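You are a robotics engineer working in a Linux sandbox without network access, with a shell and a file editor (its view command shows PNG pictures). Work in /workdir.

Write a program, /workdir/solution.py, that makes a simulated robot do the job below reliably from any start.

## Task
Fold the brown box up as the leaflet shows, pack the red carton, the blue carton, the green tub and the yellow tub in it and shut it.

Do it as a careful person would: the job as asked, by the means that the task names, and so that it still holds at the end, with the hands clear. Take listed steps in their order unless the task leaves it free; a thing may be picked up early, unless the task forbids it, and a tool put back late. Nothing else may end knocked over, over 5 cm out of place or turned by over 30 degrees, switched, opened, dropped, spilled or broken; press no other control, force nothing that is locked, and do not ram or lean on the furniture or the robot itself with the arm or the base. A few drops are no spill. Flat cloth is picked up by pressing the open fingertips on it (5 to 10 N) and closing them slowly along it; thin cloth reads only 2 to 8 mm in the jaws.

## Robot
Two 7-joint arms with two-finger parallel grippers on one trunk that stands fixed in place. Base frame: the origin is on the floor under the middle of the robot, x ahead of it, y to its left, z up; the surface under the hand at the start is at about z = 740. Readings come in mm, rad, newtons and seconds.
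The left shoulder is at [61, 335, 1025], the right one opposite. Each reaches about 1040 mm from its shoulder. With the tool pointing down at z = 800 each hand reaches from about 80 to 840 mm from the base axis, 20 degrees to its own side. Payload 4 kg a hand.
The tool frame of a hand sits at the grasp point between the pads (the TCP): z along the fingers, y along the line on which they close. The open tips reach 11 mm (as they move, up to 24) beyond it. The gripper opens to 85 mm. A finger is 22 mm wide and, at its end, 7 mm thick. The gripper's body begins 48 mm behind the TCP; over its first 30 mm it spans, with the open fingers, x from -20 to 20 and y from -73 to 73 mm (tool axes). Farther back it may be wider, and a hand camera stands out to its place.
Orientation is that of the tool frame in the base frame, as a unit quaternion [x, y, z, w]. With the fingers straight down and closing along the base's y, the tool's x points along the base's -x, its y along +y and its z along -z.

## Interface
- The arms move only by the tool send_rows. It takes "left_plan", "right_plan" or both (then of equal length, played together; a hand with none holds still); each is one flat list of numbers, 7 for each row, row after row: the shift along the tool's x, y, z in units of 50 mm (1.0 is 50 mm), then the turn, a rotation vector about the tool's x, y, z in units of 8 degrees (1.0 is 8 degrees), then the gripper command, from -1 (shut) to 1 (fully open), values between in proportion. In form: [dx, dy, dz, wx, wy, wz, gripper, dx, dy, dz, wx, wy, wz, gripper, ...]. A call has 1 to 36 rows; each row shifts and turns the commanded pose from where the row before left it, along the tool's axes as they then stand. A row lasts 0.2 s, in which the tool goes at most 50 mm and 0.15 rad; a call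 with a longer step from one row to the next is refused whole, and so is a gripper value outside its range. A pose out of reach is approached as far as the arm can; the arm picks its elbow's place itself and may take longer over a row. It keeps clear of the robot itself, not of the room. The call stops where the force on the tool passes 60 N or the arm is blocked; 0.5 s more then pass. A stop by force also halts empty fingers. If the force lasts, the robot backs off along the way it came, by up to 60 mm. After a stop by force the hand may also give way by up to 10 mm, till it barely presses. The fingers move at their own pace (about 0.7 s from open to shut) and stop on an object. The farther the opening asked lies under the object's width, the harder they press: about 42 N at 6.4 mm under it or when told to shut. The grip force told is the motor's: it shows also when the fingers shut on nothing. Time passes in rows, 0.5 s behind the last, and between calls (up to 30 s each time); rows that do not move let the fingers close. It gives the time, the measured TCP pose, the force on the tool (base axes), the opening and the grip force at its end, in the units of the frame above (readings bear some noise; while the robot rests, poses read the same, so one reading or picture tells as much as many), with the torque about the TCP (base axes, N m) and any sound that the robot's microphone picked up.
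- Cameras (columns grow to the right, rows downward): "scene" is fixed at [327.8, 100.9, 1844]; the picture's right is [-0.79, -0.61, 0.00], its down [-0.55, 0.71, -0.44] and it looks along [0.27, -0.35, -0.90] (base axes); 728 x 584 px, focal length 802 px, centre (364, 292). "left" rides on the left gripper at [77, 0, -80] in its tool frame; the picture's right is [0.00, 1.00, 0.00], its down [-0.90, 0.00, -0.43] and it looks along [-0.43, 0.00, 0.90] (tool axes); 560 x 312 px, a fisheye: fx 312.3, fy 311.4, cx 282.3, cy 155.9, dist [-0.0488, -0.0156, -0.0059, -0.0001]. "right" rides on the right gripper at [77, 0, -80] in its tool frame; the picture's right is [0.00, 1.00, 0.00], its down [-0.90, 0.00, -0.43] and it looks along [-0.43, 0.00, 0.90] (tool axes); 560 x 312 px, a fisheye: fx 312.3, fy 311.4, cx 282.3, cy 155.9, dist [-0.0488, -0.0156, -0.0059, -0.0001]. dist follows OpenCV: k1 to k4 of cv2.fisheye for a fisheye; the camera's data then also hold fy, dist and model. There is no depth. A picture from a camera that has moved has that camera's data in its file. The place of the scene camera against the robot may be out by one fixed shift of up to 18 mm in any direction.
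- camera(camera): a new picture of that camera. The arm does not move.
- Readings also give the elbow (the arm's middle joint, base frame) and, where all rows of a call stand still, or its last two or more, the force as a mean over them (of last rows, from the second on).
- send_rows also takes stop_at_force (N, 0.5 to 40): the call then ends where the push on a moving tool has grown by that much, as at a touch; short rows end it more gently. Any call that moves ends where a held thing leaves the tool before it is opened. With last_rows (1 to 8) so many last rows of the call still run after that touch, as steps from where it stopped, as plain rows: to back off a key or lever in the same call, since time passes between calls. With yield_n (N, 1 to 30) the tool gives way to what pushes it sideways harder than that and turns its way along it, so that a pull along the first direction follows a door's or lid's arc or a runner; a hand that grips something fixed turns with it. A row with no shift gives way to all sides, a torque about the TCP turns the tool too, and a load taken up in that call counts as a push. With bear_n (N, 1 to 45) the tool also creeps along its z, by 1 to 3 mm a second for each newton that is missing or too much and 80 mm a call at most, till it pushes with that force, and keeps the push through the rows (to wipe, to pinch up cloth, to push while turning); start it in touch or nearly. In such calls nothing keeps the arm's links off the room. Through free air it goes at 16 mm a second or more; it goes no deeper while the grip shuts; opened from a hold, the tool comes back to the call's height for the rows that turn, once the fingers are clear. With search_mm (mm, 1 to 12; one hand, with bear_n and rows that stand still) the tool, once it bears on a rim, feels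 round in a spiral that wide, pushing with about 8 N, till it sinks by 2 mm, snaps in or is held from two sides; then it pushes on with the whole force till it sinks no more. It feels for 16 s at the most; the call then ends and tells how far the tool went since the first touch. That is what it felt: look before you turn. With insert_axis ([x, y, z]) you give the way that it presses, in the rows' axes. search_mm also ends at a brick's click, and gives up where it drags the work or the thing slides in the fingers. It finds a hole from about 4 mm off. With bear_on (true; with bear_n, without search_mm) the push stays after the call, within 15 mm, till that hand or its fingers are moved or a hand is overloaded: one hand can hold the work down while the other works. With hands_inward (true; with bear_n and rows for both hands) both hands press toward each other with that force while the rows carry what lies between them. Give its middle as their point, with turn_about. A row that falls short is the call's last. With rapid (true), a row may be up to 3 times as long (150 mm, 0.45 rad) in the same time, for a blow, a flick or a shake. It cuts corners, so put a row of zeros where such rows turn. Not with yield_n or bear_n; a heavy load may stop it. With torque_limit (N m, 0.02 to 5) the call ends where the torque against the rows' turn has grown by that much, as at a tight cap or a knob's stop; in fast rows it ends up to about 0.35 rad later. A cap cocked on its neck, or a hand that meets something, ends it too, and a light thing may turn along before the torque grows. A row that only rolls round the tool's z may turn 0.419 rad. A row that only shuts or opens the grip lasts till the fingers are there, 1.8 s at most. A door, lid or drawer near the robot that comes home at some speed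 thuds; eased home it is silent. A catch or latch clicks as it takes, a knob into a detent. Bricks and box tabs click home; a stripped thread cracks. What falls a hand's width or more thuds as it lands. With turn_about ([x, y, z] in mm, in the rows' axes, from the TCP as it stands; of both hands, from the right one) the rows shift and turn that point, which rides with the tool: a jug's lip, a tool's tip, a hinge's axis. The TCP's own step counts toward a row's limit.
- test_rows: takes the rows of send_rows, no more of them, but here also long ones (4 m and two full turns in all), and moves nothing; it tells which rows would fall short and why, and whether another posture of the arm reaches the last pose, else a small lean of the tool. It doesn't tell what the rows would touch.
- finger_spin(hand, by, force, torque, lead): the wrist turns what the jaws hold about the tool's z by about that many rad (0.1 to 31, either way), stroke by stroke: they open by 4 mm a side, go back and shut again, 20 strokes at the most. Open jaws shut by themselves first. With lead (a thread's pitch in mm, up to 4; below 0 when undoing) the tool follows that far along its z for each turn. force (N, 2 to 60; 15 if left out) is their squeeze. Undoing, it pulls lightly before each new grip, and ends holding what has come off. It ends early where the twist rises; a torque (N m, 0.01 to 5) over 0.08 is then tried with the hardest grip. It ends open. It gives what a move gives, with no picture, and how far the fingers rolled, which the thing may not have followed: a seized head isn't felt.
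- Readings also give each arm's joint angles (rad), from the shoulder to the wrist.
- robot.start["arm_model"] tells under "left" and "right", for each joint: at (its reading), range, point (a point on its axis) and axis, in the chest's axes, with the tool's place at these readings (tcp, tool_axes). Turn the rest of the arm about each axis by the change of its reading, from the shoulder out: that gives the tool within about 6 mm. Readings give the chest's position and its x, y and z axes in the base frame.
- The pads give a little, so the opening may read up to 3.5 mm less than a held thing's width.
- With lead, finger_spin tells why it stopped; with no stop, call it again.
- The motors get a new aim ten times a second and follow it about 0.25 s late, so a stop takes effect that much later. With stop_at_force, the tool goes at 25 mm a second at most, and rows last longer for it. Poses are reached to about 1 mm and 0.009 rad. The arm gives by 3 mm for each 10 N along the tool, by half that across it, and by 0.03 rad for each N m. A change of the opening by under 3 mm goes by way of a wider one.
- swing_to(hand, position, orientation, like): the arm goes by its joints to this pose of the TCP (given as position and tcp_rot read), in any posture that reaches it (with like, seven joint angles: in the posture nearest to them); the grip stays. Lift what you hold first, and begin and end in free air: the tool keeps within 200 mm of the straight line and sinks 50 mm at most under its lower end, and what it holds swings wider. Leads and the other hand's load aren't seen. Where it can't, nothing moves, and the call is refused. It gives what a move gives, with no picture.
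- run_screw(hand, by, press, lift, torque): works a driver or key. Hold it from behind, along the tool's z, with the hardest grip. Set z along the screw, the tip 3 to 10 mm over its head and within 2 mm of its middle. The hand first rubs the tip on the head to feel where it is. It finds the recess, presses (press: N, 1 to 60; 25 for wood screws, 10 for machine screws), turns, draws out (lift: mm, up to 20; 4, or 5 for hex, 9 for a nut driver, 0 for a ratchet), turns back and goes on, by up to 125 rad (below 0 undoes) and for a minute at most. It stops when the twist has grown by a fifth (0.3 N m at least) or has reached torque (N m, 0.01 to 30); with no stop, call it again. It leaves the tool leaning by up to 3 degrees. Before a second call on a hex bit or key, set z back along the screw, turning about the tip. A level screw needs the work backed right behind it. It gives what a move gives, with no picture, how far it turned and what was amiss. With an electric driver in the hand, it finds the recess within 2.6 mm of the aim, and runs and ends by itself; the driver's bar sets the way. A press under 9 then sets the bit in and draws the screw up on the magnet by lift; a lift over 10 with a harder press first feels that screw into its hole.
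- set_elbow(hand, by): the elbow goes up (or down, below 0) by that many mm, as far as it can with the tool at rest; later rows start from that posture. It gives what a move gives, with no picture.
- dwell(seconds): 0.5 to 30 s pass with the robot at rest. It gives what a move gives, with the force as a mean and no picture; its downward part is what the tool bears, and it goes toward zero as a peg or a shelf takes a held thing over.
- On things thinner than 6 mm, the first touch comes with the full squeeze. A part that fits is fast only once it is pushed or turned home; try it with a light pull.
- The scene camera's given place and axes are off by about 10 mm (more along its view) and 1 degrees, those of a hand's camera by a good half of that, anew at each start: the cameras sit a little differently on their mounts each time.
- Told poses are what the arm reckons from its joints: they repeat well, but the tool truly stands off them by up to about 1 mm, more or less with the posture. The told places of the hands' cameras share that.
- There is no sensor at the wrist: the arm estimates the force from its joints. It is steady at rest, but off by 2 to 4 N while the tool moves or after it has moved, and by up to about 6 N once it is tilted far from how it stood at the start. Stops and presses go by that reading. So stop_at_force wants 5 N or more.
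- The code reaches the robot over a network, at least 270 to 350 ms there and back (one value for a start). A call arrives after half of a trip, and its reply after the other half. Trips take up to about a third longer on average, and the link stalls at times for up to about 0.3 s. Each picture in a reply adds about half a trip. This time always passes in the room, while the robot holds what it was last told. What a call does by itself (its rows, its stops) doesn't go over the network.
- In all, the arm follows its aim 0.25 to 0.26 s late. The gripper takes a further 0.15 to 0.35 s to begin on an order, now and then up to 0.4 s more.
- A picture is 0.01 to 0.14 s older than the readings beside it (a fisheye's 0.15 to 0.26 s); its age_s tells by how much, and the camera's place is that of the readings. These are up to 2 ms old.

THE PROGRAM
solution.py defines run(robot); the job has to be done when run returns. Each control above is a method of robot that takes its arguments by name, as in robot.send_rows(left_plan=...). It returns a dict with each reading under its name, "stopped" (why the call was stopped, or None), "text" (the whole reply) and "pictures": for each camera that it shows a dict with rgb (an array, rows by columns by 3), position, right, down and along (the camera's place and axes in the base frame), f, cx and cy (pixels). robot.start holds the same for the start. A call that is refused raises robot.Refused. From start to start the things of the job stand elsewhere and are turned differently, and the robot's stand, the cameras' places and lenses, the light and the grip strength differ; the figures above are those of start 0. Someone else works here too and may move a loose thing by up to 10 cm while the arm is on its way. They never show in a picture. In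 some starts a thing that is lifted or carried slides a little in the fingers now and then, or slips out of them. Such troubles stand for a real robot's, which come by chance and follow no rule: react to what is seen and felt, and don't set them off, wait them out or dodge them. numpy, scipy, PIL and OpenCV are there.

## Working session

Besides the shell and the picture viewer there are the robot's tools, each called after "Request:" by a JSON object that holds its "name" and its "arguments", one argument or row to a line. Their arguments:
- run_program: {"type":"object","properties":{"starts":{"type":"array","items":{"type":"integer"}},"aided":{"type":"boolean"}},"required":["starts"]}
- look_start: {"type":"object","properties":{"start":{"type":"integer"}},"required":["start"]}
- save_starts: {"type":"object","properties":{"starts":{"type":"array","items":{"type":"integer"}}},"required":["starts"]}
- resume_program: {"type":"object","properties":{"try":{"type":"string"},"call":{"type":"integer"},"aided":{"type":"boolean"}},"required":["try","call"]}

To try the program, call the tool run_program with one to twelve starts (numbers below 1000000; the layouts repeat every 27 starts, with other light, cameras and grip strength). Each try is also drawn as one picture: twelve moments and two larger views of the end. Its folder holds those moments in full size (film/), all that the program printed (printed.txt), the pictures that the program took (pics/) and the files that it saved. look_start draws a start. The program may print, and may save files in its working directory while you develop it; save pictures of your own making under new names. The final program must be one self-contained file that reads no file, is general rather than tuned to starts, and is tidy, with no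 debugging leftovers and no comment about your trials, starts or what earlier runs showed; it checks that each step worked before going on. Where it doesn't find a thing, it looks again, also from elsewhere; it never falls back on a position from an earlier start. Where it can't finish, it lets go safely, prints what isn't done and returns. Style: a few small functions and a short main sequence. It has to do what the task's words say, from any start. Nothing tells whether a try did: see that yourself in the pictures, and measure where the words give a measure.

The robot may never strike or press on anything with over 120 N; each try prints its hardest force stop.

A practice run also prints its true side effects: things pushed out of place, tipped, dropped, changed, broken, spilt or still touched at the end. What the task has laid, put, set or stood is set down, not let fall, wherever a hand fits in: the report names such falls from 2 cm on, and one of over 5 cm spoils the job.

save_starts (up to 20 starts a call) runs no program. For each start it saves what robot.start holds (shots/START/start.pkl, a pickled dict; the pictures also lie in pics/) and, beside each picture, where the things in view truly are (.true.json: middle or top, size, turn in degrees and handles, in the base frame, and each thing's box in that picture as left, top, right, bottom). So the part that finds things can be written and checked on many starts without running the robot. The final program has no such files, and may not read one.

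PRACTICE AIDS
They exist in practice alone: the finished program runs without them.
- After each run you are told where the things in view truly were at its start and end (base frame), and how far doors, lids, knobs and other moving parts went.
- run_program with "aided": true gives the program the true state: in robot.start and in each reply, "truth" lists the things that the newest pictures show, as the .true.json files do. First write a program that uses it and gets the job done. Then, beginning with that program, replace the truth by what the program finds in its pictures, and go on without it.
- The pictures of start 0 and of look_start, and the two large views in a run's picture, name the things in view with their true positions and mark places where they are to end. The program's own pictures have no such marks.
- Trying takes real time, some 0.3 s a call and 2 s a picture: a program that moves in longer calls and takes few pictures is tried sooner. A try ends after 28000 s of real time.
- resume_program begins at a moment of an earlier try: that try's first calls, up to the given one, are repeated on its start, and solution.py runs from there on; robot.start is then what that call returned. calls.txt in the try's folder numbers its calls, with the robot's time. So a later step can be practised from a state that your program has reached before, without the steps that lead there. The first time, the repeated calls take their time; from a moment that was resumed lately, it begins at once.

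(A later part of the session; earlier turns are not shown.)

View /workdir/v/a.png

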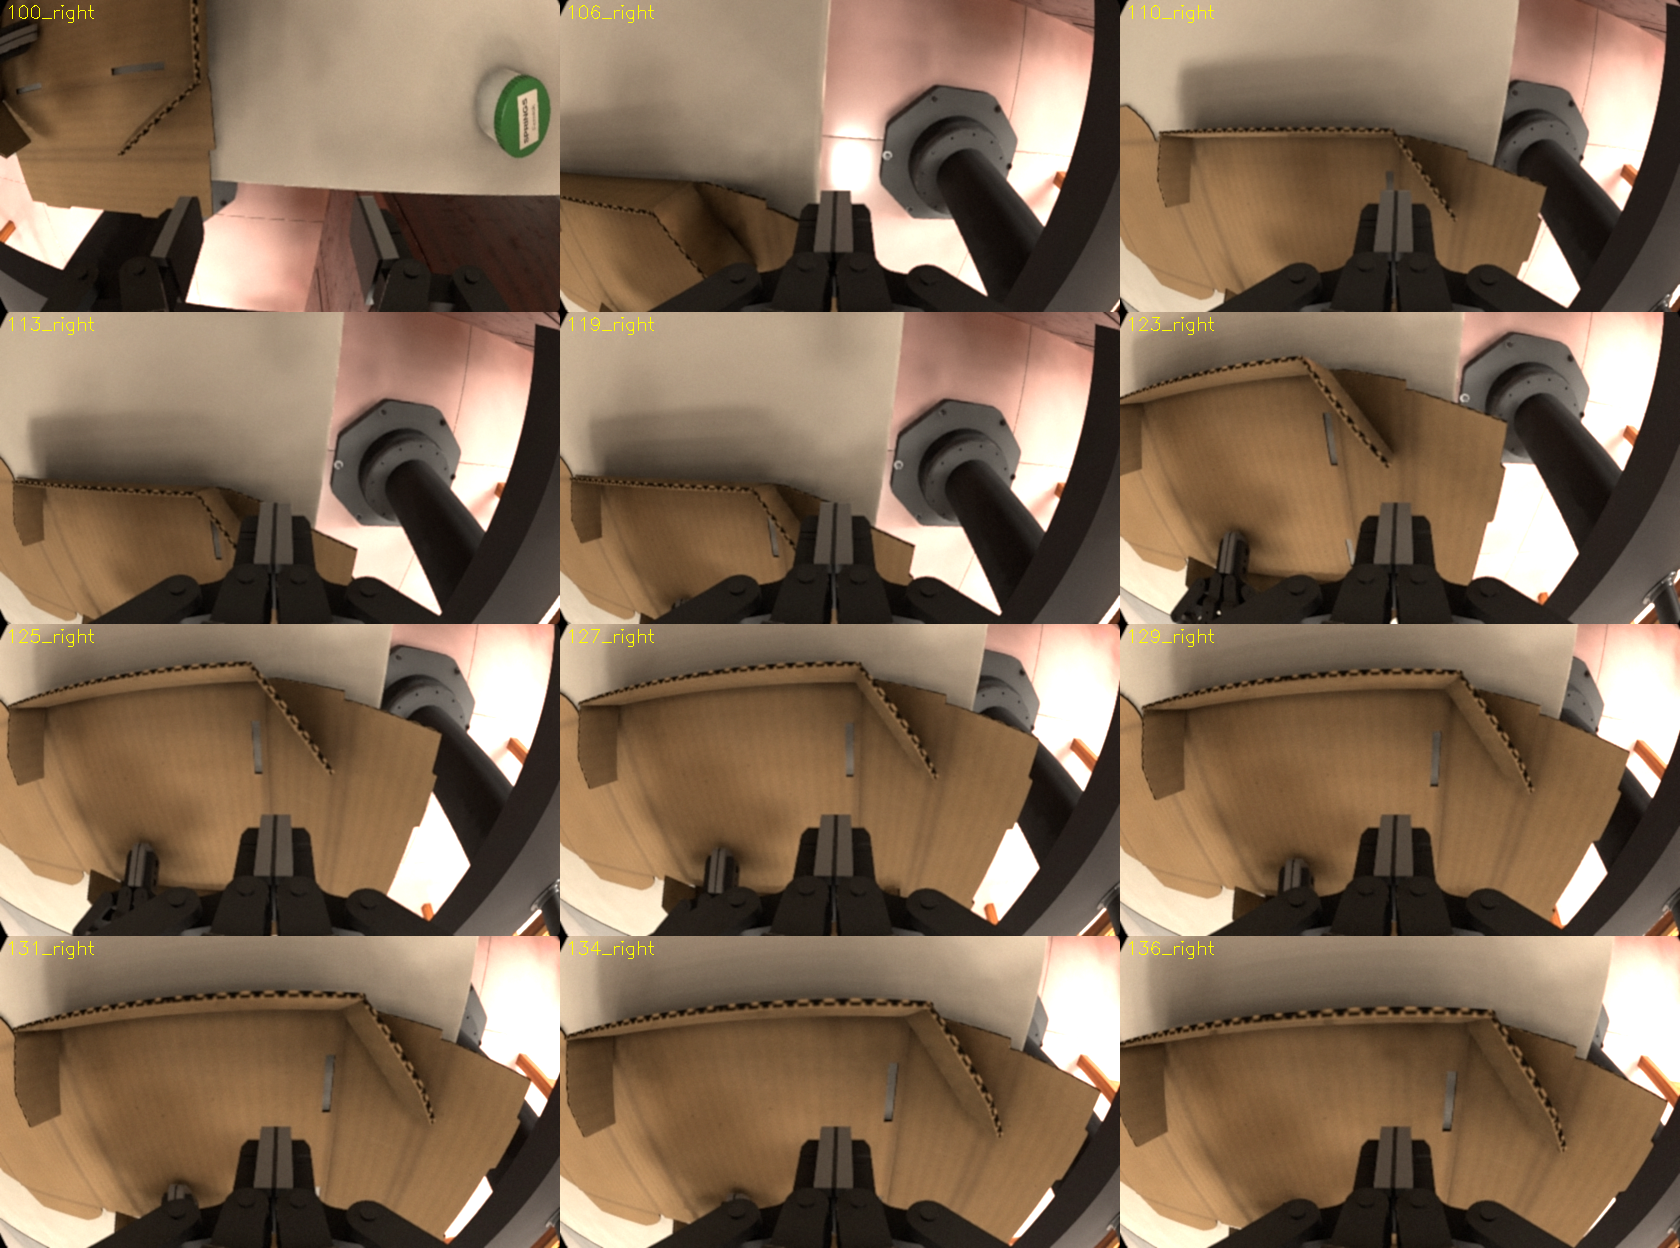

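```bash
cd /workdir; ls; ls dev runs; cat dev/lib0.py; cat dev/ops.py; cat dev/e8.py
```

```text
dev
pics
runs
shots
solution.py
start0
v
dev:
e1.py
e2.py
e3.py
e4.py
e5.py
e6.py
e7.py
e8.py
e9.py
geo.py
kin.py
lib0.py
ops.py
sheet.py

runs:
003_start0
004_start0
005_start0
006_start0
007_start0
008_start0
009_start0
010_start0
011_start0
012_start0
013_start0
014_start0
015_start0
016_start0
017_start0
018_start0
019_start0
020_start0
021_start0
022_start0
import numpy as np, cv2, time, pickle
from scipy.spatial.transform import Rotation as Rot
np.set_printoptions(precision=1, suppress=True, linewidth=160)
HANDS=('left','right')
def A(*v): return np.array(v, float)
def unit(v): v=np.asarray(v,float); return v/np.linalg.norm(v)
def frame(z, y):
    z=unit(z); y=unit(np.asarray(y,float)-z*np.dot(y,z)); return np.column_stack([np.cross(y,z),y,z])
def framex(z,x): return frame(z,np.cross(z,x))
def rot(axis, deg): return Rot.from_rotvec(unit(axis)*np.radians(deg)).as_matrix()
X,Y,Z=np.eye(3)
def sind(a): return np.sin(np.radians(a))
def cosd(a): return np.cos(np.radians(a))
def reach(w): return float(np.interp(w,[0,10,20,40,60,72,85],[23.6,23.9,23.7,21.9,18.4,15,10.3]))
def tip(p,R,w=0): return (np.asarray(p,float)-R[:,2]*reach(w),R,w)
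class Bot:
    def __init__(s, robot, n0=0):
        s.r=robot; s.last=robot.start; s.T={}; s.shown={}; s.shift={'left':A(-6.5,7,0),'right':A(-6,-2,0)}; s.quiet=False
        s.width={h: 85. if robot.start[h+'_grip_width']>80 else (0. if robot.start[h+'_grip_width']<5 else robot.start[h+'_grip_width']) for h in HANDS}
        s.note(robot.start); s.n=n0; s.cmd={h:s.pose(h) for h in HANDS}
    def note(s,r):
        for t in r.get('truth',[]) or []: s.T[t['name'].replace('brown box ','')]=t
    def pose(s,h):
        return np.array(s.last[h+'_position'],float), Rot.from_quat(s.last[h+'_tcp_rot']).as_matrix()
    def force(s,h): return np.array(s.last[h+'_force'])
    def plan(s,ways,step=40,ang=0.13):
        cur={h:s.cmd[h]+(s.width[h],) for h in ways}; rows={h:[] for h in ways}
        for k in range(max(len(w) for w in ways.values())):
            seg={}; n=1
            for h,w in ways.items():
                p0,R0,g0=cur[h]; p1,R1,g1=w[min(k,len(w)-1)][:3]
                st=w[k][3] if k<len(w) and len(w[k])>3 else step
                rv=Rot.from_matrix(R0.T@R1).as_rotvec(); seg[h]=(p0,R0,np.asarray(p1,float)-p0,rv,g1); cur[h]=(np.asarray(p1,float),R1,g1)
                n=int(max(n,np.ceil(np.linalg.norm(p1-p0)/st-1e-6),np.ceil(np.linalg.norm(rv)/ang)))
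            for h,(p0,R0,d,rv,g) in seg.items():
                for i in range(n):
                    Ri=R0@Rot.from_rotvec(rv*i/n).as_matrix()
                    rows[h].append([*(Ri.T@d/n/50),*(np.degrees(rv/n)/8),g/42.5-1])
        return rows
    def move(s,left=None,right=None,step=40,ang=0.13,tag='',loaded=False,**k):
        ways={h:(w if isinstance(w,list) else [w]) for h,w in (('left',left),('right',right)) if w is not None}
        if not loaded: s.sync(*ways)
        rows=s.plan(ways,step,ang); n=len(next(iter(rows.values())))
        for i in range(0,n,36):
            s.last=s.r.send_rows(**{h+'_plan':[float(x) for r in rows[h][i:i+36] for x in r] for h in rows},**k); s.n+=1
            if s.last['stopped'] or 'out of reach' in s.last['text']: break
        odd=s.last['stopped'] or 'out of reach' in s.last['text'] or 'bear_n' in k
        for h,w in ways.items():
            s.width[h]=w[-1][2]; s.cmd[h]=s.pose(h) if odd else (np.asarray(w[-1][0],float),w[-1][1])
        msg=f'#{s.n} t={s.last["time_s"]} {tag}'
        for h in HANDS:
            if h in ways:
                p,R=s.pose(h); msg+=f' | {h[0]} e{p-ways[h][-1][0]} {np.degrees(Rot.from_matrix(R.T@ways[h][-1][1]).magnitude()):.0f}d w{s.last[h+"_grip_width"]:.0f}'
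            if h in ways or np.linalg.norm(s.force(h))>5: msg+=f' F{h[0]}{np.round(s.force(h)).astype(int)}'
        extra=[l for l in s.last['text'].split('\n') if not l.startswith(('time_s','left_','right_','chest','truth','right joints','left joints'))]
        extra=' '.join(extra).replace("the force on the tool changed by as much as was asked; the commanded pose now lies on the row's line, as far along as the tool got",'touch').replace('approached as far as the arm can','')[:220]
        if not s.quiet or tag or (extra and 'touch' not in extra): print(msg,extra)
        return s.last
    def mv(s,h,w,**k): return s.move(**{h:w},**k)
    def see(s,*cams,tag=''):
        seen={}
        for c in cams or ('scene',):
            r=s.r.camera(camera=c); s.n+=1; s.note(r)
            for t in r.get('truth',[]): seen[t['name'].replace('brown box ','')]=t
        sh=lambda n:''.join(w[0] for w in n.split()[:-1])+'_'+n.split()[-1]
        print(f'#{s.n} {tag} seen:',' '.join(f"{sh(n)}={t['now']:.0f}" for n,t in sorted(seen.items()) if 'now' in t and abs(t['now']-s.shown.get(n,0))>1.5), (seen['brown box']['centre'],seen['brown box']['yaw'],seen['brown box']['tilt']) if 'brown box' in seen else '')
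        for n,t in seen.items():
            if 'now' in t and abs(t['now']-s.shown.get(n,0))>1.5: s.shown[n]=t['now']
    def sync(s,*hs):
        for h in hs or HANDS: s.cmd[h]=s.pose(h)
    def loc(s,h):
        p,R=s.pose(h); return s.B.T@(p+R[:,2]*reach(s.width[h])-s.O)
    def swing(s,h,p,R,like=None):
        k={} if like is None else {'like':[float(x) for x in like]}
        s.last=s.r.swing_to(hand=h,position=[float(x) for x in p],orientation=[float(x) for x in Rot.from_matrix(R).as_quat()],**k); s.n+=1
        s.cmd[h]=(np.asarray(p,float),R)
    def home(s):
        s.swing('right',A(450,-400,1000),frame(-Z,-X),[-0.1,0.29,0,1.67,0,1.18,-1.5])
        s.swing('left',A(450,200,1000),frame(-Z,X),[0.32,0.29,0,1.67,0,1.18,-1.89])
    def press(s,h,n=20,rows=6,on=True,shift=np.zeros(3)):
        p,R=s.pose(h)
        s.last=s.r.send_rows(**{h+'_plan':[*map(float,R.T@shift/50/rows),0,0,0,s.width[h]/42.5-1]*rows},bear_n=n,bear_on=on,insert_axis=[float(x) for x in R.T@-Z]); s.n+=1; s.sync(h)
        if not s.quiet: print(f'#{s.n} press',h,s.force(h),s.pose(h)[0]-p)
    def touch(s,h,depth=20,f=6):
        p,R=s.pose(h); s.mv(h,(p-depth*Z,R,s.width[h]),step=2.5,stop_at_force=f); return bool(s.last['stopped'])
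    def up(s,h,dz,w=None):
        p,R=s.pose(h); return (p+dz*Z,R,s.width[h] if w is None else w)
    def boxframe(s):
        b=s.T['brown box']; s.B=rot(Z,b['yaw']); s.O=A(b['centre'][0],b['centre'][1],740)
    def P(s,u,v,w): return s.O+s.B@A(u,v,w)
    def D(s,u,v,w): return s.B@A(u,v,w)
SH={'left':A(60,335,1025),'right':A(60,-335,1025)}
def fits(h,p,R,lim=715): return np.linalg.norm(p-310*R[:,2]-SH[h])<lim
def carry(b,name,dest):
    for k in range(2):
        t=b.T[name]; c=A(*t['centre'][:2],740)
        rad=unit((c-SH['right'])*[1,1,0])
        axes=[rot(Z,t['yaw']+a)@X for a in ((0,90,180,270) if 'carton' in name else ())] or [rad]
        x=max(axes,key=lambda a:a@rad+0.35*abs(a@(rot(Z,t['yaw'])@X)))
        for lean in range(0,50,5):
            R=framex(-Z*cosd(lean)+x*sind(lean),x)
            if fits('right',c+90*Z,R): break
        b.move(right=[tip(c+70*Z,R,85)]); b.see('right')
    t=b.T[name]; c=A(*t['centre'][:2],740); p=c+(32-lean*0.25)*Z
    b.move(right=[(p,R,85,12),(p,R,85),(p,R,0)],tag='grip'); print(b.last['right_finger_force'],lean)
    d=A(*dest,740)-c; R2=rot(Z,-np.degrees(np.arctan2(x[1],x[0])))@R
    b.move(right=[(p+45*Z,R,0,15),(p+45*Z+d,R2,0),(p+d+10*Z,R2,0,15),(p+d,R2,0,4),(p+d,R2,0),(p+d,R2,85),(p+d+60*Z,R2,85)])
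def hand_down(h,p,out,lean=None):
    rad=unit((p-SH[h])*[1,1,0])
    for a in range(0,50,5):
        R=framex(-Z*cosd(a)+rad*sind(a),out)
        if fits(h,p+70*Z,R,705): break
    return R
def drag(b,goal,gyaw):
    b.boxframe(); turn=(gyaw-b.T['brown box']['yaw']+180)%360-180
    pts={'left':(-118,40),'right':(118,40)}
    def at(h,f):
        B=rot(Z,turn*f)@b.B; return b.O+(A(*goal,740)-b.O)*f+B@A(*pts[h],3)
    R={h:hand_down(h,at(h,0),Y if h=='left' else -Y) for h in HANDS}
    b.move(**{h:[tip(at(h,0)+60*Z,R[h]),tip(at(h,0)+14*Z,R[h])] for h in HANDS})
    z={}
    for h in HANDS: b.touch(h); z[h]=b.pose(h)[0]-at(h,0)
    b.move(**{h:[(at(h,0)+z[h]-6*Z,R[h],0,3)]*2+[(at(h,f)+z[h]-6*Z,rot(Z,turn*f)@R[h],0,8) for f in (0.25,.5,.75,1,1)] for h in HANDS},tag='drag')
    b.move(**{h:[(b.pose(h)[0],b.pose(h)[1],0,4),b.up(h,80)] for h in HANDS},loaded=True)
def leaned(h,p,x,z0=-Z,lim=712):
    rad=unit((p-SH[h])*[1,1,0])
    for a in range(0,50,2):
        R=framex(unit(z0*cosd(a)+rad*sind(a)),x)
        if all(fits(h,p+(dz-24)*-R[:,2]*0+dz*Z-24*R[:,2],R,lim) for dz in (0,60)): break
    return R
def hold(b,h,u,v,lean=20,n=42,high=75):
    s=1 if h=='right' else -1
    R=leaned(h,b.P(u,v,0),b.D(s,0,0),b.D(-s*sind(lean),0,-cosd(lean)))
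    b.mv(h,[tip(b.P(u,v,high),R),tip(b.P(u,v,16),R)]); b.touch(h); b.press(h,n); b.shift[h]=b.force(h)*[.8,.8,0]; b.press(h,n,shift=b.shift[h]); print('hold',b.force(h))
def leave(b,h,v=0):
    s=1 if h=='right' else -1
    R=leaned(h,b.P(s*190,v,40),b.D(s,0,0))
    release(b,h); b.mv(h,tip(b.P(s*190,v,100),R))
def crease(b,h,hinge,out,L,top,shift=0,pre=13,dwell=3):
    o=b.D(*out,0); H=b.P(*hinge,0); along=np.cross(Z,o)
    R=leaned(h,H+(L+18)*o,o)
    def at(r,w,k=0): return tip(H+r*o+(w+z0)*Z+11*R[:,0]+k*shift*along,R)
    z0=0; b.mv(h,[at(L+6,70),at(L+6,9)]); b.touch(h)
    z0=b.pose(h)[0][2]-at(L+6,0)[0][2]
    way=[at(L-pre,0)+(3,)]*3+[at((L-pre)*cosd(a),L*sind(a))+(2.5,) for a in (8,16,24,32)]
    way+=[at(L+3,L*sind(32))+(8,),at(L+6,2,1)+(10,)]
    way+=[at((L-8)*cosd(a),L*sind(a)-9,1)+(5,) for a in (20,35,50,65,80)]
    r=L-12
    arc=lambda a: at(r*cosd(a)+1.5*sind(a),1.5+r*sind(a)-1.5*cosd(a),1)
    way+=[arc(a)+(6,) for a in list(range(95,top,15))+[top]*dwell]
    b.mv(h,way,tag='crease'); b.see(h)
    b.mv(h,[arc(a) for a in range(top-20,89,-20)]+[at(25,r,1),at(30,75,1)],step=14,loaded=True); b.see(h)
def ear(b,s,e,gap=21):
    h='right' if s>0 else 'left'; W=60
    R=framex(-Z,b.D(0,1,0))
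    def at(u,v,w,g=W): return (b.P(s*u,e*v,w+reach(W)),R,g)
    def arc(a,r=38):
        return at(99-r*sind(a)+(7 if a<90 else 0)+W/2,78+r*cosd(a)+11,16)
    way=[at(148+7+W/2,118,70),at(148+7+W/2,118,16)+(20,)]+[arc(a)+(10,) for a in (0,25,50,75,95)]
    way+=[at(89,55,16)+(8,),at(89,55,16),at(89,55,16,gap),at(89,55,16,gap)] if gap else [at(89,82,16)]*2
    b.mv(h,way,tag='ear'); b.see(h)
    b.mv(h,([at(89,55,16)]*2+[at(89,80,16)+(10,),at(89,102,16)+(12,),at(89,102,70)] if gap else [arc(a)+(14,) for a in (95,75,50,25)]+[at(135,127,70)])); b.see(h)
def front_up(b):
    h='right'; R=framex(-Z,b.D(1,0,0)); r=84
    at=lambda u,a,dw=0:tip(b.P(u+11,-81.5-r*cosd(a),z0+r*sind(a)+dw),R)
    z0=0; b.mv(h,[at(98,0,70),at(98,0,9)]); hit=b.touch(h,12)
    z0=b.loc(h)[2] if hit else -2; print('front table',hit,z0)
    b.mv(h,[at(98,0)]+[at(82,0)+(4,)]*3,tag='push')
    for aa in ((8,16,24),(35,45),(60,75,88)):
        b.mv(h,[at(82,a)+(6,) for a in aa],tag='up',loaded=True); b.see(h)
    b.mv(h,[at(82,60)+(10,),at(105,60)+(10,)],loaded=True); b.see(h)
def roll(b):
    h='right'; R=framex(-Z,b.D(1,0,0))
    lead=lambda v,w,u=30,R=R:tip(b.P(u,v-7,w),R)
    R2=framex(b.D(-sind(10),0,-cosd(10)),b.D(1,0,0))
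    b.mv(h,[lead(-160,100,110),lead(-160,100),lead(-160,60)])
    for v,w in ((-110,72),(-82,76),(-62,72),(-48,62),(-42,50),(-42,41),(-44,33)):
        b.mv(h,[lead(v,w,55,R2)+(7,)]*2,tag='roll',loaded=True); b.see(h)
def release(b,h,up=70):
    p,R=b.pose(h); d=-b.shift[h]+30*Z
    b.mv(h,[(p+d,R,0,7),(p+d+up*Z,R,0)])
def pinch(b):
    h='left'; R=framex(b.D(sind(15),0,-cosd(15)),b.D(-1,0,0))
    at=lambda v,w,g:tip(b.P(-35,v,w),R,g)
    release(b,h); b.mv(h,[at(-70,80,50),at(-70,50,50)+(15,)],tag='over'); b.see('right',h)
    for v,w,g in ((-70,36,50),(-73,28,40),(-75,22,28)):
        b.mv(h,[at(v,w,g)+(4,)]*3,tag='pinch',loaded=True); b.see(h)
    b.mv('right',[b.up('right',50)+(12,),tip(b.P(150,-50,90),framex(-Z,b.D(1,0,0)))],tag='away'); b.see(h,'right')
    for v,w,g in ((-77,18,16),(-78,16,9),(-78,16,0),(-78,10,0)):
        b.mv(h,[at(v,w,g)+(4,)]*4,tag='pinch',loaded=True); b.see(h)
    b.mv(h,[at(-78,14,30)]*4,loaded=True,tag='open'); b.mv(h,[at(-78,80,30)+(15,)]); b.see(h,'right','scene')
def run(robot):
    b=Bot(robot,23); b.quiet=True
    b.see('scene'); b.boxframe()
    hold(b,'left',-45,0); b.see('right'); b.boxframe(); crease(b,'right',(96.5,0),(1,0),45,170,dwell=8)
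    leave(b,'left'); hold(b,'right',45,0); b.see('left'); b.boxframe(); crease(b,'left',(-96.5,0),(-1,0),45,170,dwell=8)
    ear(b,-1,-1,0); ear(b,-1,1)
    leave(b,'right'); hold(b,'left',-35,-35); b.see('right'); b.boxframe()
    ear(b,1,1); ear(b,1,-1,0); b.boxframe()
    front_up(b); release(b,'left'); hold(b,'left',-35,25); b.see('right'); b.boxframe(); roll(b)
```

```bash
cd /workdir; cat dev/geo.py dev/kin.py dev/sheet.py; cat runs/022_start0/calls.txt | tail -40; ls start0 start0/pics shots/0 shots/0/pics
```

```text
import json,pickle,numpy as np,cv2,glob
def truth(s):
    T={}
    for c in ['scene','left','right']:
        for t in json.load(open(f'/workdir/shots/{s}/pics/000_{c}.true.json'))['things']: T[t['name']]=t
    return T
def project(cam,P):
    d=np.asarray(P,float)-np.asarray(cam['position'])
    x,y,z=d@np.asarray(cam['right']),d@np.asarray(cam['down']),d@np.asarray(cam['along'])
    if cam.get('model')=='fisheye':
        r=np.hypot(x,y)+1e-9; th=np.arctan2(r,z); k=cam['dist']
        td=th*(1+k[0]*th**2+k[1]*th**4+k[2]*th**6+k[3]*th**8)
        return np.stack([cam['cx']+cam['f']*td*x/r,cam['cy']+cam['fy']*td*y/r],-1)
    return np.stack([cam['cx']+cam['f']*x/z,cam['cy']+cam['f']*y/z],-1)
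def loadpic(path):
    cam=json.load(open(path.replace('.png','.json'))); cam['rgb']=cv2.imread(path)[:,:,::-1].copy(); return cam
import numpy as np, pickle
from scipy.spatial.transform import Rotation as Rot
from scipy.optimize import least_squares
_s=pickle.load(open('/workdir/shots/0/start.pkl','rb')); AM=_s['arm_model']; CH=np.array([0,0,1024.7])
def fk(h,q):
    m=AM[h]; R=np.eye(3); t=np.zeros(3); pts=[]
    for i in range(7):
        a=np.array(m['axis'][i]); p=np.array(m['point'][i]); pts.append(R@p+t+CH)
        Ri=Rot.from_rotvec(a/np.linalg.norm(a)*(q[i]-m['at'][i])).as_matrix()
        t=t+R@(p-Ri@p); R=R@Ri
    return R@np.array(m['tcp'])+t+CH, R@np.array(m['tool_axes']).T, np.array(pts)
def ik(h,p,R,q0,q3=None):
    lim=np.array(AM[h]['range'])
    def f(q):
        a,B,_=fk(h,q); return np.r_[a-p,300*Rot.from_matrix(B.T@R).as_rotvec(),(0.5*(q-q0) if q3 is None else 20*(q[2]-q3))]
    r=least_squares(f,np.clip(q0,lim[:,0]+1e-3,lim[:,1]-1e-3),bounds=lim.T); return r.x,np.linalg.norm(r.fun[:6])
import sys,cv2,glob,numpy as np
run=glob.glob(f'/workdir/runs/{sys.argv[1]}*')[0]; fs=sorted(glob.glob(run+'/pics/*.png'))
sel=[fs[int(a)] if a.lstrip('-').isdigit() else glob.glob(f'{run}/pics/{a}*.png')[0] for a in sys.argv[2:]]
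ims=[]
for f in sel:
    im=cv2.imread(f); g=min(2.5,110/max(im.mean(),1)); im=np.clip(im*max(g,1),0,255).astype(np.uint8)
    if im.shape[0]>400: im=cv2.resize(im,(560,449),interpolation=cv2.INTER_AREA)
    cv2.putText(im,f.split('/')[-1][:-4],(5,18),0,0.6,(0,255,255),1); ims.append(im)
n=3 if len(ims)>4 else 2
rows=[]
for i in range(0,len(ims),n):
    r=ims[i:i+n]; H=max(x.shape[0] for x in r)
    r=[np.pad(x,((0,H-x.shape[0]),(0,0),(0,0))) for x in r]; r+=[np.zeros_like(r[0])]*(n-len(r)); rows.append(np.hstack(r))
cv2.imwrite('/workdir/v/a.png',np.vstack(rows))
66 177.5 s send_rows
67 177.8 s camera
68 181.3 s send_rows
69 181.6 s camera
70 187.6 s send_rows
71 187.9 s camera
72 190.7 s send_rows
73 191.1 s camera
74 195.0 s send_rows
75 196.9 s send_rows
76 199.1 s send_rows
77 201.1 s send_rows
78 201.4 s camera
79 203.6 s send_rows
80 204.0 s camera
81 207.4 s send_rows
82 207.7 s camera
83 210.3 s send_rows
84 210.6 s camera
85 213.0 s send_rows
86 214.8 s send_rows
87 216.9 s send_rows
88 218.9 s send_rows
89 221.0 s send_rows
90 221.3 s camera
91 223.2 s send_rows
92 226.1 s send_rows
93 226.4 s camera
94 228.6 s send_rows
95 228.9 s camera
96 230.7 s send_rows
97 231.0 s camera
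98 232.8 s send_rows
99 233.2 s camera
100 234.7 s send_rows
101 235.0 s camera
102 236.6 s send_rows
103 236.9 s camera
104 238.5 s send_rows
105 238.8 s camera
shots/0:
pics
start.pkl

shots/0/pics:
000_left.json
000_left.png
000_left.true.json
000_right.json
000_right.png
000_right.true.json
000_scene.json
000_scene.png
000_scene.true.json

start0:
pics

start0/pics:
000_left.json
000_left.png
000_right.json
000_right.png
000_scene.json
000_scene.png
```

View /workdir/start0/pics/000_scene.png

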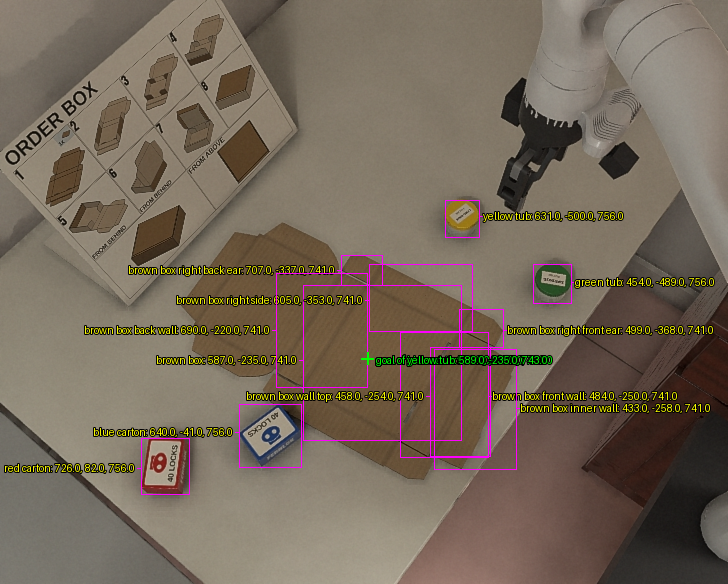

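```bash
cd /workdir; ls v; cat runs/022_start0/printed.txt | cut -c1-260 | tail -70; ls runs/022_start0 runs/022_start0/pics runs/022_start0/film
```

```text
a.png
all0.png
all1.png
all2.png
b.png
blank.png
blank_raw.png
s0.png
#24  seen:  ([520.0, -190.0, 742.0], -85.0, 0)
hold [ 0.9 -2.2 38.7]
#29  seen:  ([521.0, -191.0, 741.0], -85.0, 0)
#33 t=91.3 crease Fl[ 0 -1 40] | r e[ 0.2 -2.6  9.2] 0d w0 Fr[-3 -4 16] 
#34  seen: rb_ear=-51 rf_ear=-51 r_side=153 ([521.0, -190.0, 741.0], -85.0, 0)
#36  seen: rb_ear=-28 rf_ear=-28 r_side=82 ([521.0, -190.0, 741.0], -85.0, 0)
hold [ 0.   2.9 40.7]
#43  seen:  ([521.0, -190.0, 741.0], -85.0, 0)
#47 t=127.1 crease | l e[-0.6  3.6  8.3] 0d w0 Fl[-6  8 16] Fr[ 1  0 42] 
#48  seen: lb_ear=-54 lf_ear=-54 l_side=154 ([521.0, -191.0, 741.0], -85.0, 0)
#50  seen: lb_ear=-29 lf_ear=-29 l_side=83 ([521.0, -191.0, 741.0], -85.0, 0)
#51 t=137.9 ear | l e[-0.5 -0.4 -1.1] 0d w61 Fl[-1  0  2] Fr[ 0  0 42] 
#52  seen: lf_ear=101 l_side=87 ([521.0, -191.0, 741.0], -85.0, 0)
#54  seen: lf_ear=52 l_side=80 ([521.0, -191.0, 741.0], -85.0, 0)
#55 t=149.4 ear | l e[-0.7 -0.5 -0.9] 0d w21 Fl[0 0 2] Fr[ 0  0 42] 
#56  seen: lb_ear=156 l_side=86 ([521.0, -191.0, 741.0], -85.0, 0)
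#58  seen: lb_ear=85 l_side=81 ([521.0, -191.0, 741.0], -85.0, 0)
hold [ 1.3 -2.  38.4]
#65  seen:  ([522.0, -192.0, 741.0], -85.0, 0)
#66 t=177.5 ear Fl[ 0 -1 42] | r e[-0.8 -0.4  1. ] 0d w21 Fr[0 0 0] 
#67  seen: rb_ear=154 r_side=87 ([522.0, -192.0, 741.0], -85.0, 0)
#69  seen: rb_ear=84 r_side=82 ([522.0, -192.0, 741.0], -85.0, 0)
#70 t=187.6 ear Fl[ 0 -1 41] | r e[-0.4 -0.1  0.9] 0d w60 Fr[-2  1  1] 
#71  seen: rf_ear=103 r_side=86 ([522.0, -192.0, 741.0], -85.0, 0)
#73  seen: rf_ear=54 r_side=81 ([522.0, -192.0, 741.0], -85.0, 0)
front table False -2
#76 t=199.1 push Fl[ 1  1 44] | r e[-1.4 -5.4  0.1] 1d w0 Fr[ -2 -12  -1] 
#77 t=201.1 up Fl[ 1  2 44] | r e[-2.4 -4.6 -1.6] 1d w0 Fr[ -3 -10  -2] 
#78  seen: f_wall=20 i_wall=3 l_side=77 r_side=78 w_top=5 ([521.0, -191.0, 741.0], -86.0, 0)
#79 t=203.6 up Fl[ 1  2 44] | r e[-2.4 -4.3 -1.5] 1d w0 Fr[ -2 -11  -1] 
#80  seen: f_wall=42 lf_ear=62 l_side=66 rf_ear=63 r_side=66 ([521.0, -191.0, 741.0], -86.0, 0)
#81 t=207.4 up Fl[ 0  2 44] | r e[-0.8  0.1 -0.3] 0d w0 Fr[-1  0  0] 
#82  seen: f_wall=33 i_wall=1 lf_ear=54 rf_ear=54 w_top=1 ([521.0, -190.0, 741.0], -87.0, 0)
#84  seen:  ([521.0, -190.0, 741.0], -87.0, 0)
hold [ 1.8 -3.5 38.1]
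#90  seen:  ([523.0, -193.0, 741.0], -87.0, 0)
#92 t=226.1 roll Fl[ 1 -3 41] | r e[ 0.7 -0.5  0.2] 0d w0 Fr[0 0 0] 
#93  seen:  ([523.0, -193.0, 741.0], -87.0, 0)
#94 t=228.6 roll Fl[ 0 -3 41] | r e[ 0.9 -0.9 -0.1] 0d w0 Fr[1 1 1] 
#95  seen:  ([523.0, -193.0, 741.0], -87.0, 0)
#96 t=230.7 roll Fl[ 1 -3 41] | r e[ 0.1 -0.3 -0.4] 0d w0 Fr[0 0 1] 
#97  seen:  ([523.0, -193.0, 741.0], -87.0, 0)
#98 t=232.8 roll Fl[ 1 -2 41] | r e[ 0.6 -0.5  0.2] 0d w0 Fr[0 2 0] 
#99  seen:  ([523.0, -193.0, 741.0], -87.0, 0)
#100 t=234.7 roll Fl[ 0 -2 41] | r e[ 0.3 -0.7 -0.5] 0d w0 Fr[0 1 0] 
#101  seen:  ([523.0, -193.0, 741.0], -87.0, 0)
#102 t=236.6 roll Fl[ 0 -3 41] | r e[ 0.5 -0.5  0.2] 0d w0 Fr[0 1 0] 
#103  seen:  ([523.0, -193.0, 741.0], -87.0, 0)
#104 t=238.5 roll Fl[ 0 -3 41] | r e[ 0.8 -0.4  0.3] 0d w0 Fr[0 1 0] 
#105  seen:  ([523.0, -193.0, 741.0], -87.0, 0)
runs/022_start0:
calls.txt
film
film.png
pics
printed.txt
solution.py

runs/022_start0/film:
00_63s.png
01_71s.png
02_86s.png
03_98s.png
04_111s.png
05_130s.png
06_138s.png
07_158s.png
08_177s.png
09_199s.png
10_223s.png
11_239s.png

runs/022_start0/pics:
035_left.json
035_left.png
036_scene.json
036_scene.png
042_right.json
042_right.png
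050_right.json
050_right.png
052_right.json
052_right.png
061_left.json
061_left.png
068_left.json
068_left.png
071_left.json
071_left.png
074_left.json
074_left.png
076_left.json
076_left.png
079_left.json
079_left.png
081_left.json
081_left.png
090_right.json
090_right.png
093_right.json
093_right.png
095_right.json
095_right.png
098_right.json
098_right.png
100_right.json
100_right.png
106_right.json
106_right.png
108_right.json
108_right.png
110_right.json
110_right.png
113_right.json
113_right.png
119_right.json
119_right.png
123_right.json
123_right.png
125_right.json
125_right.png
127_right.json
127_right.png
129_right.json
129_right.png
131_right.json
131_right.png
134_right.json
134_right.png
136_right.json
136_right.png
```

```bash
cd /workdir; python dev/sheet.py 022 100_r 106_r 108_r 110_r 113_r 119_r; cp v/a.png v/b.png; python - <<'E'
import cv2
im=cv2.imread('/workdir/v/blank_raw.png'); print(im.shape)
E
```

```text
(1650, 1020, 3)
```

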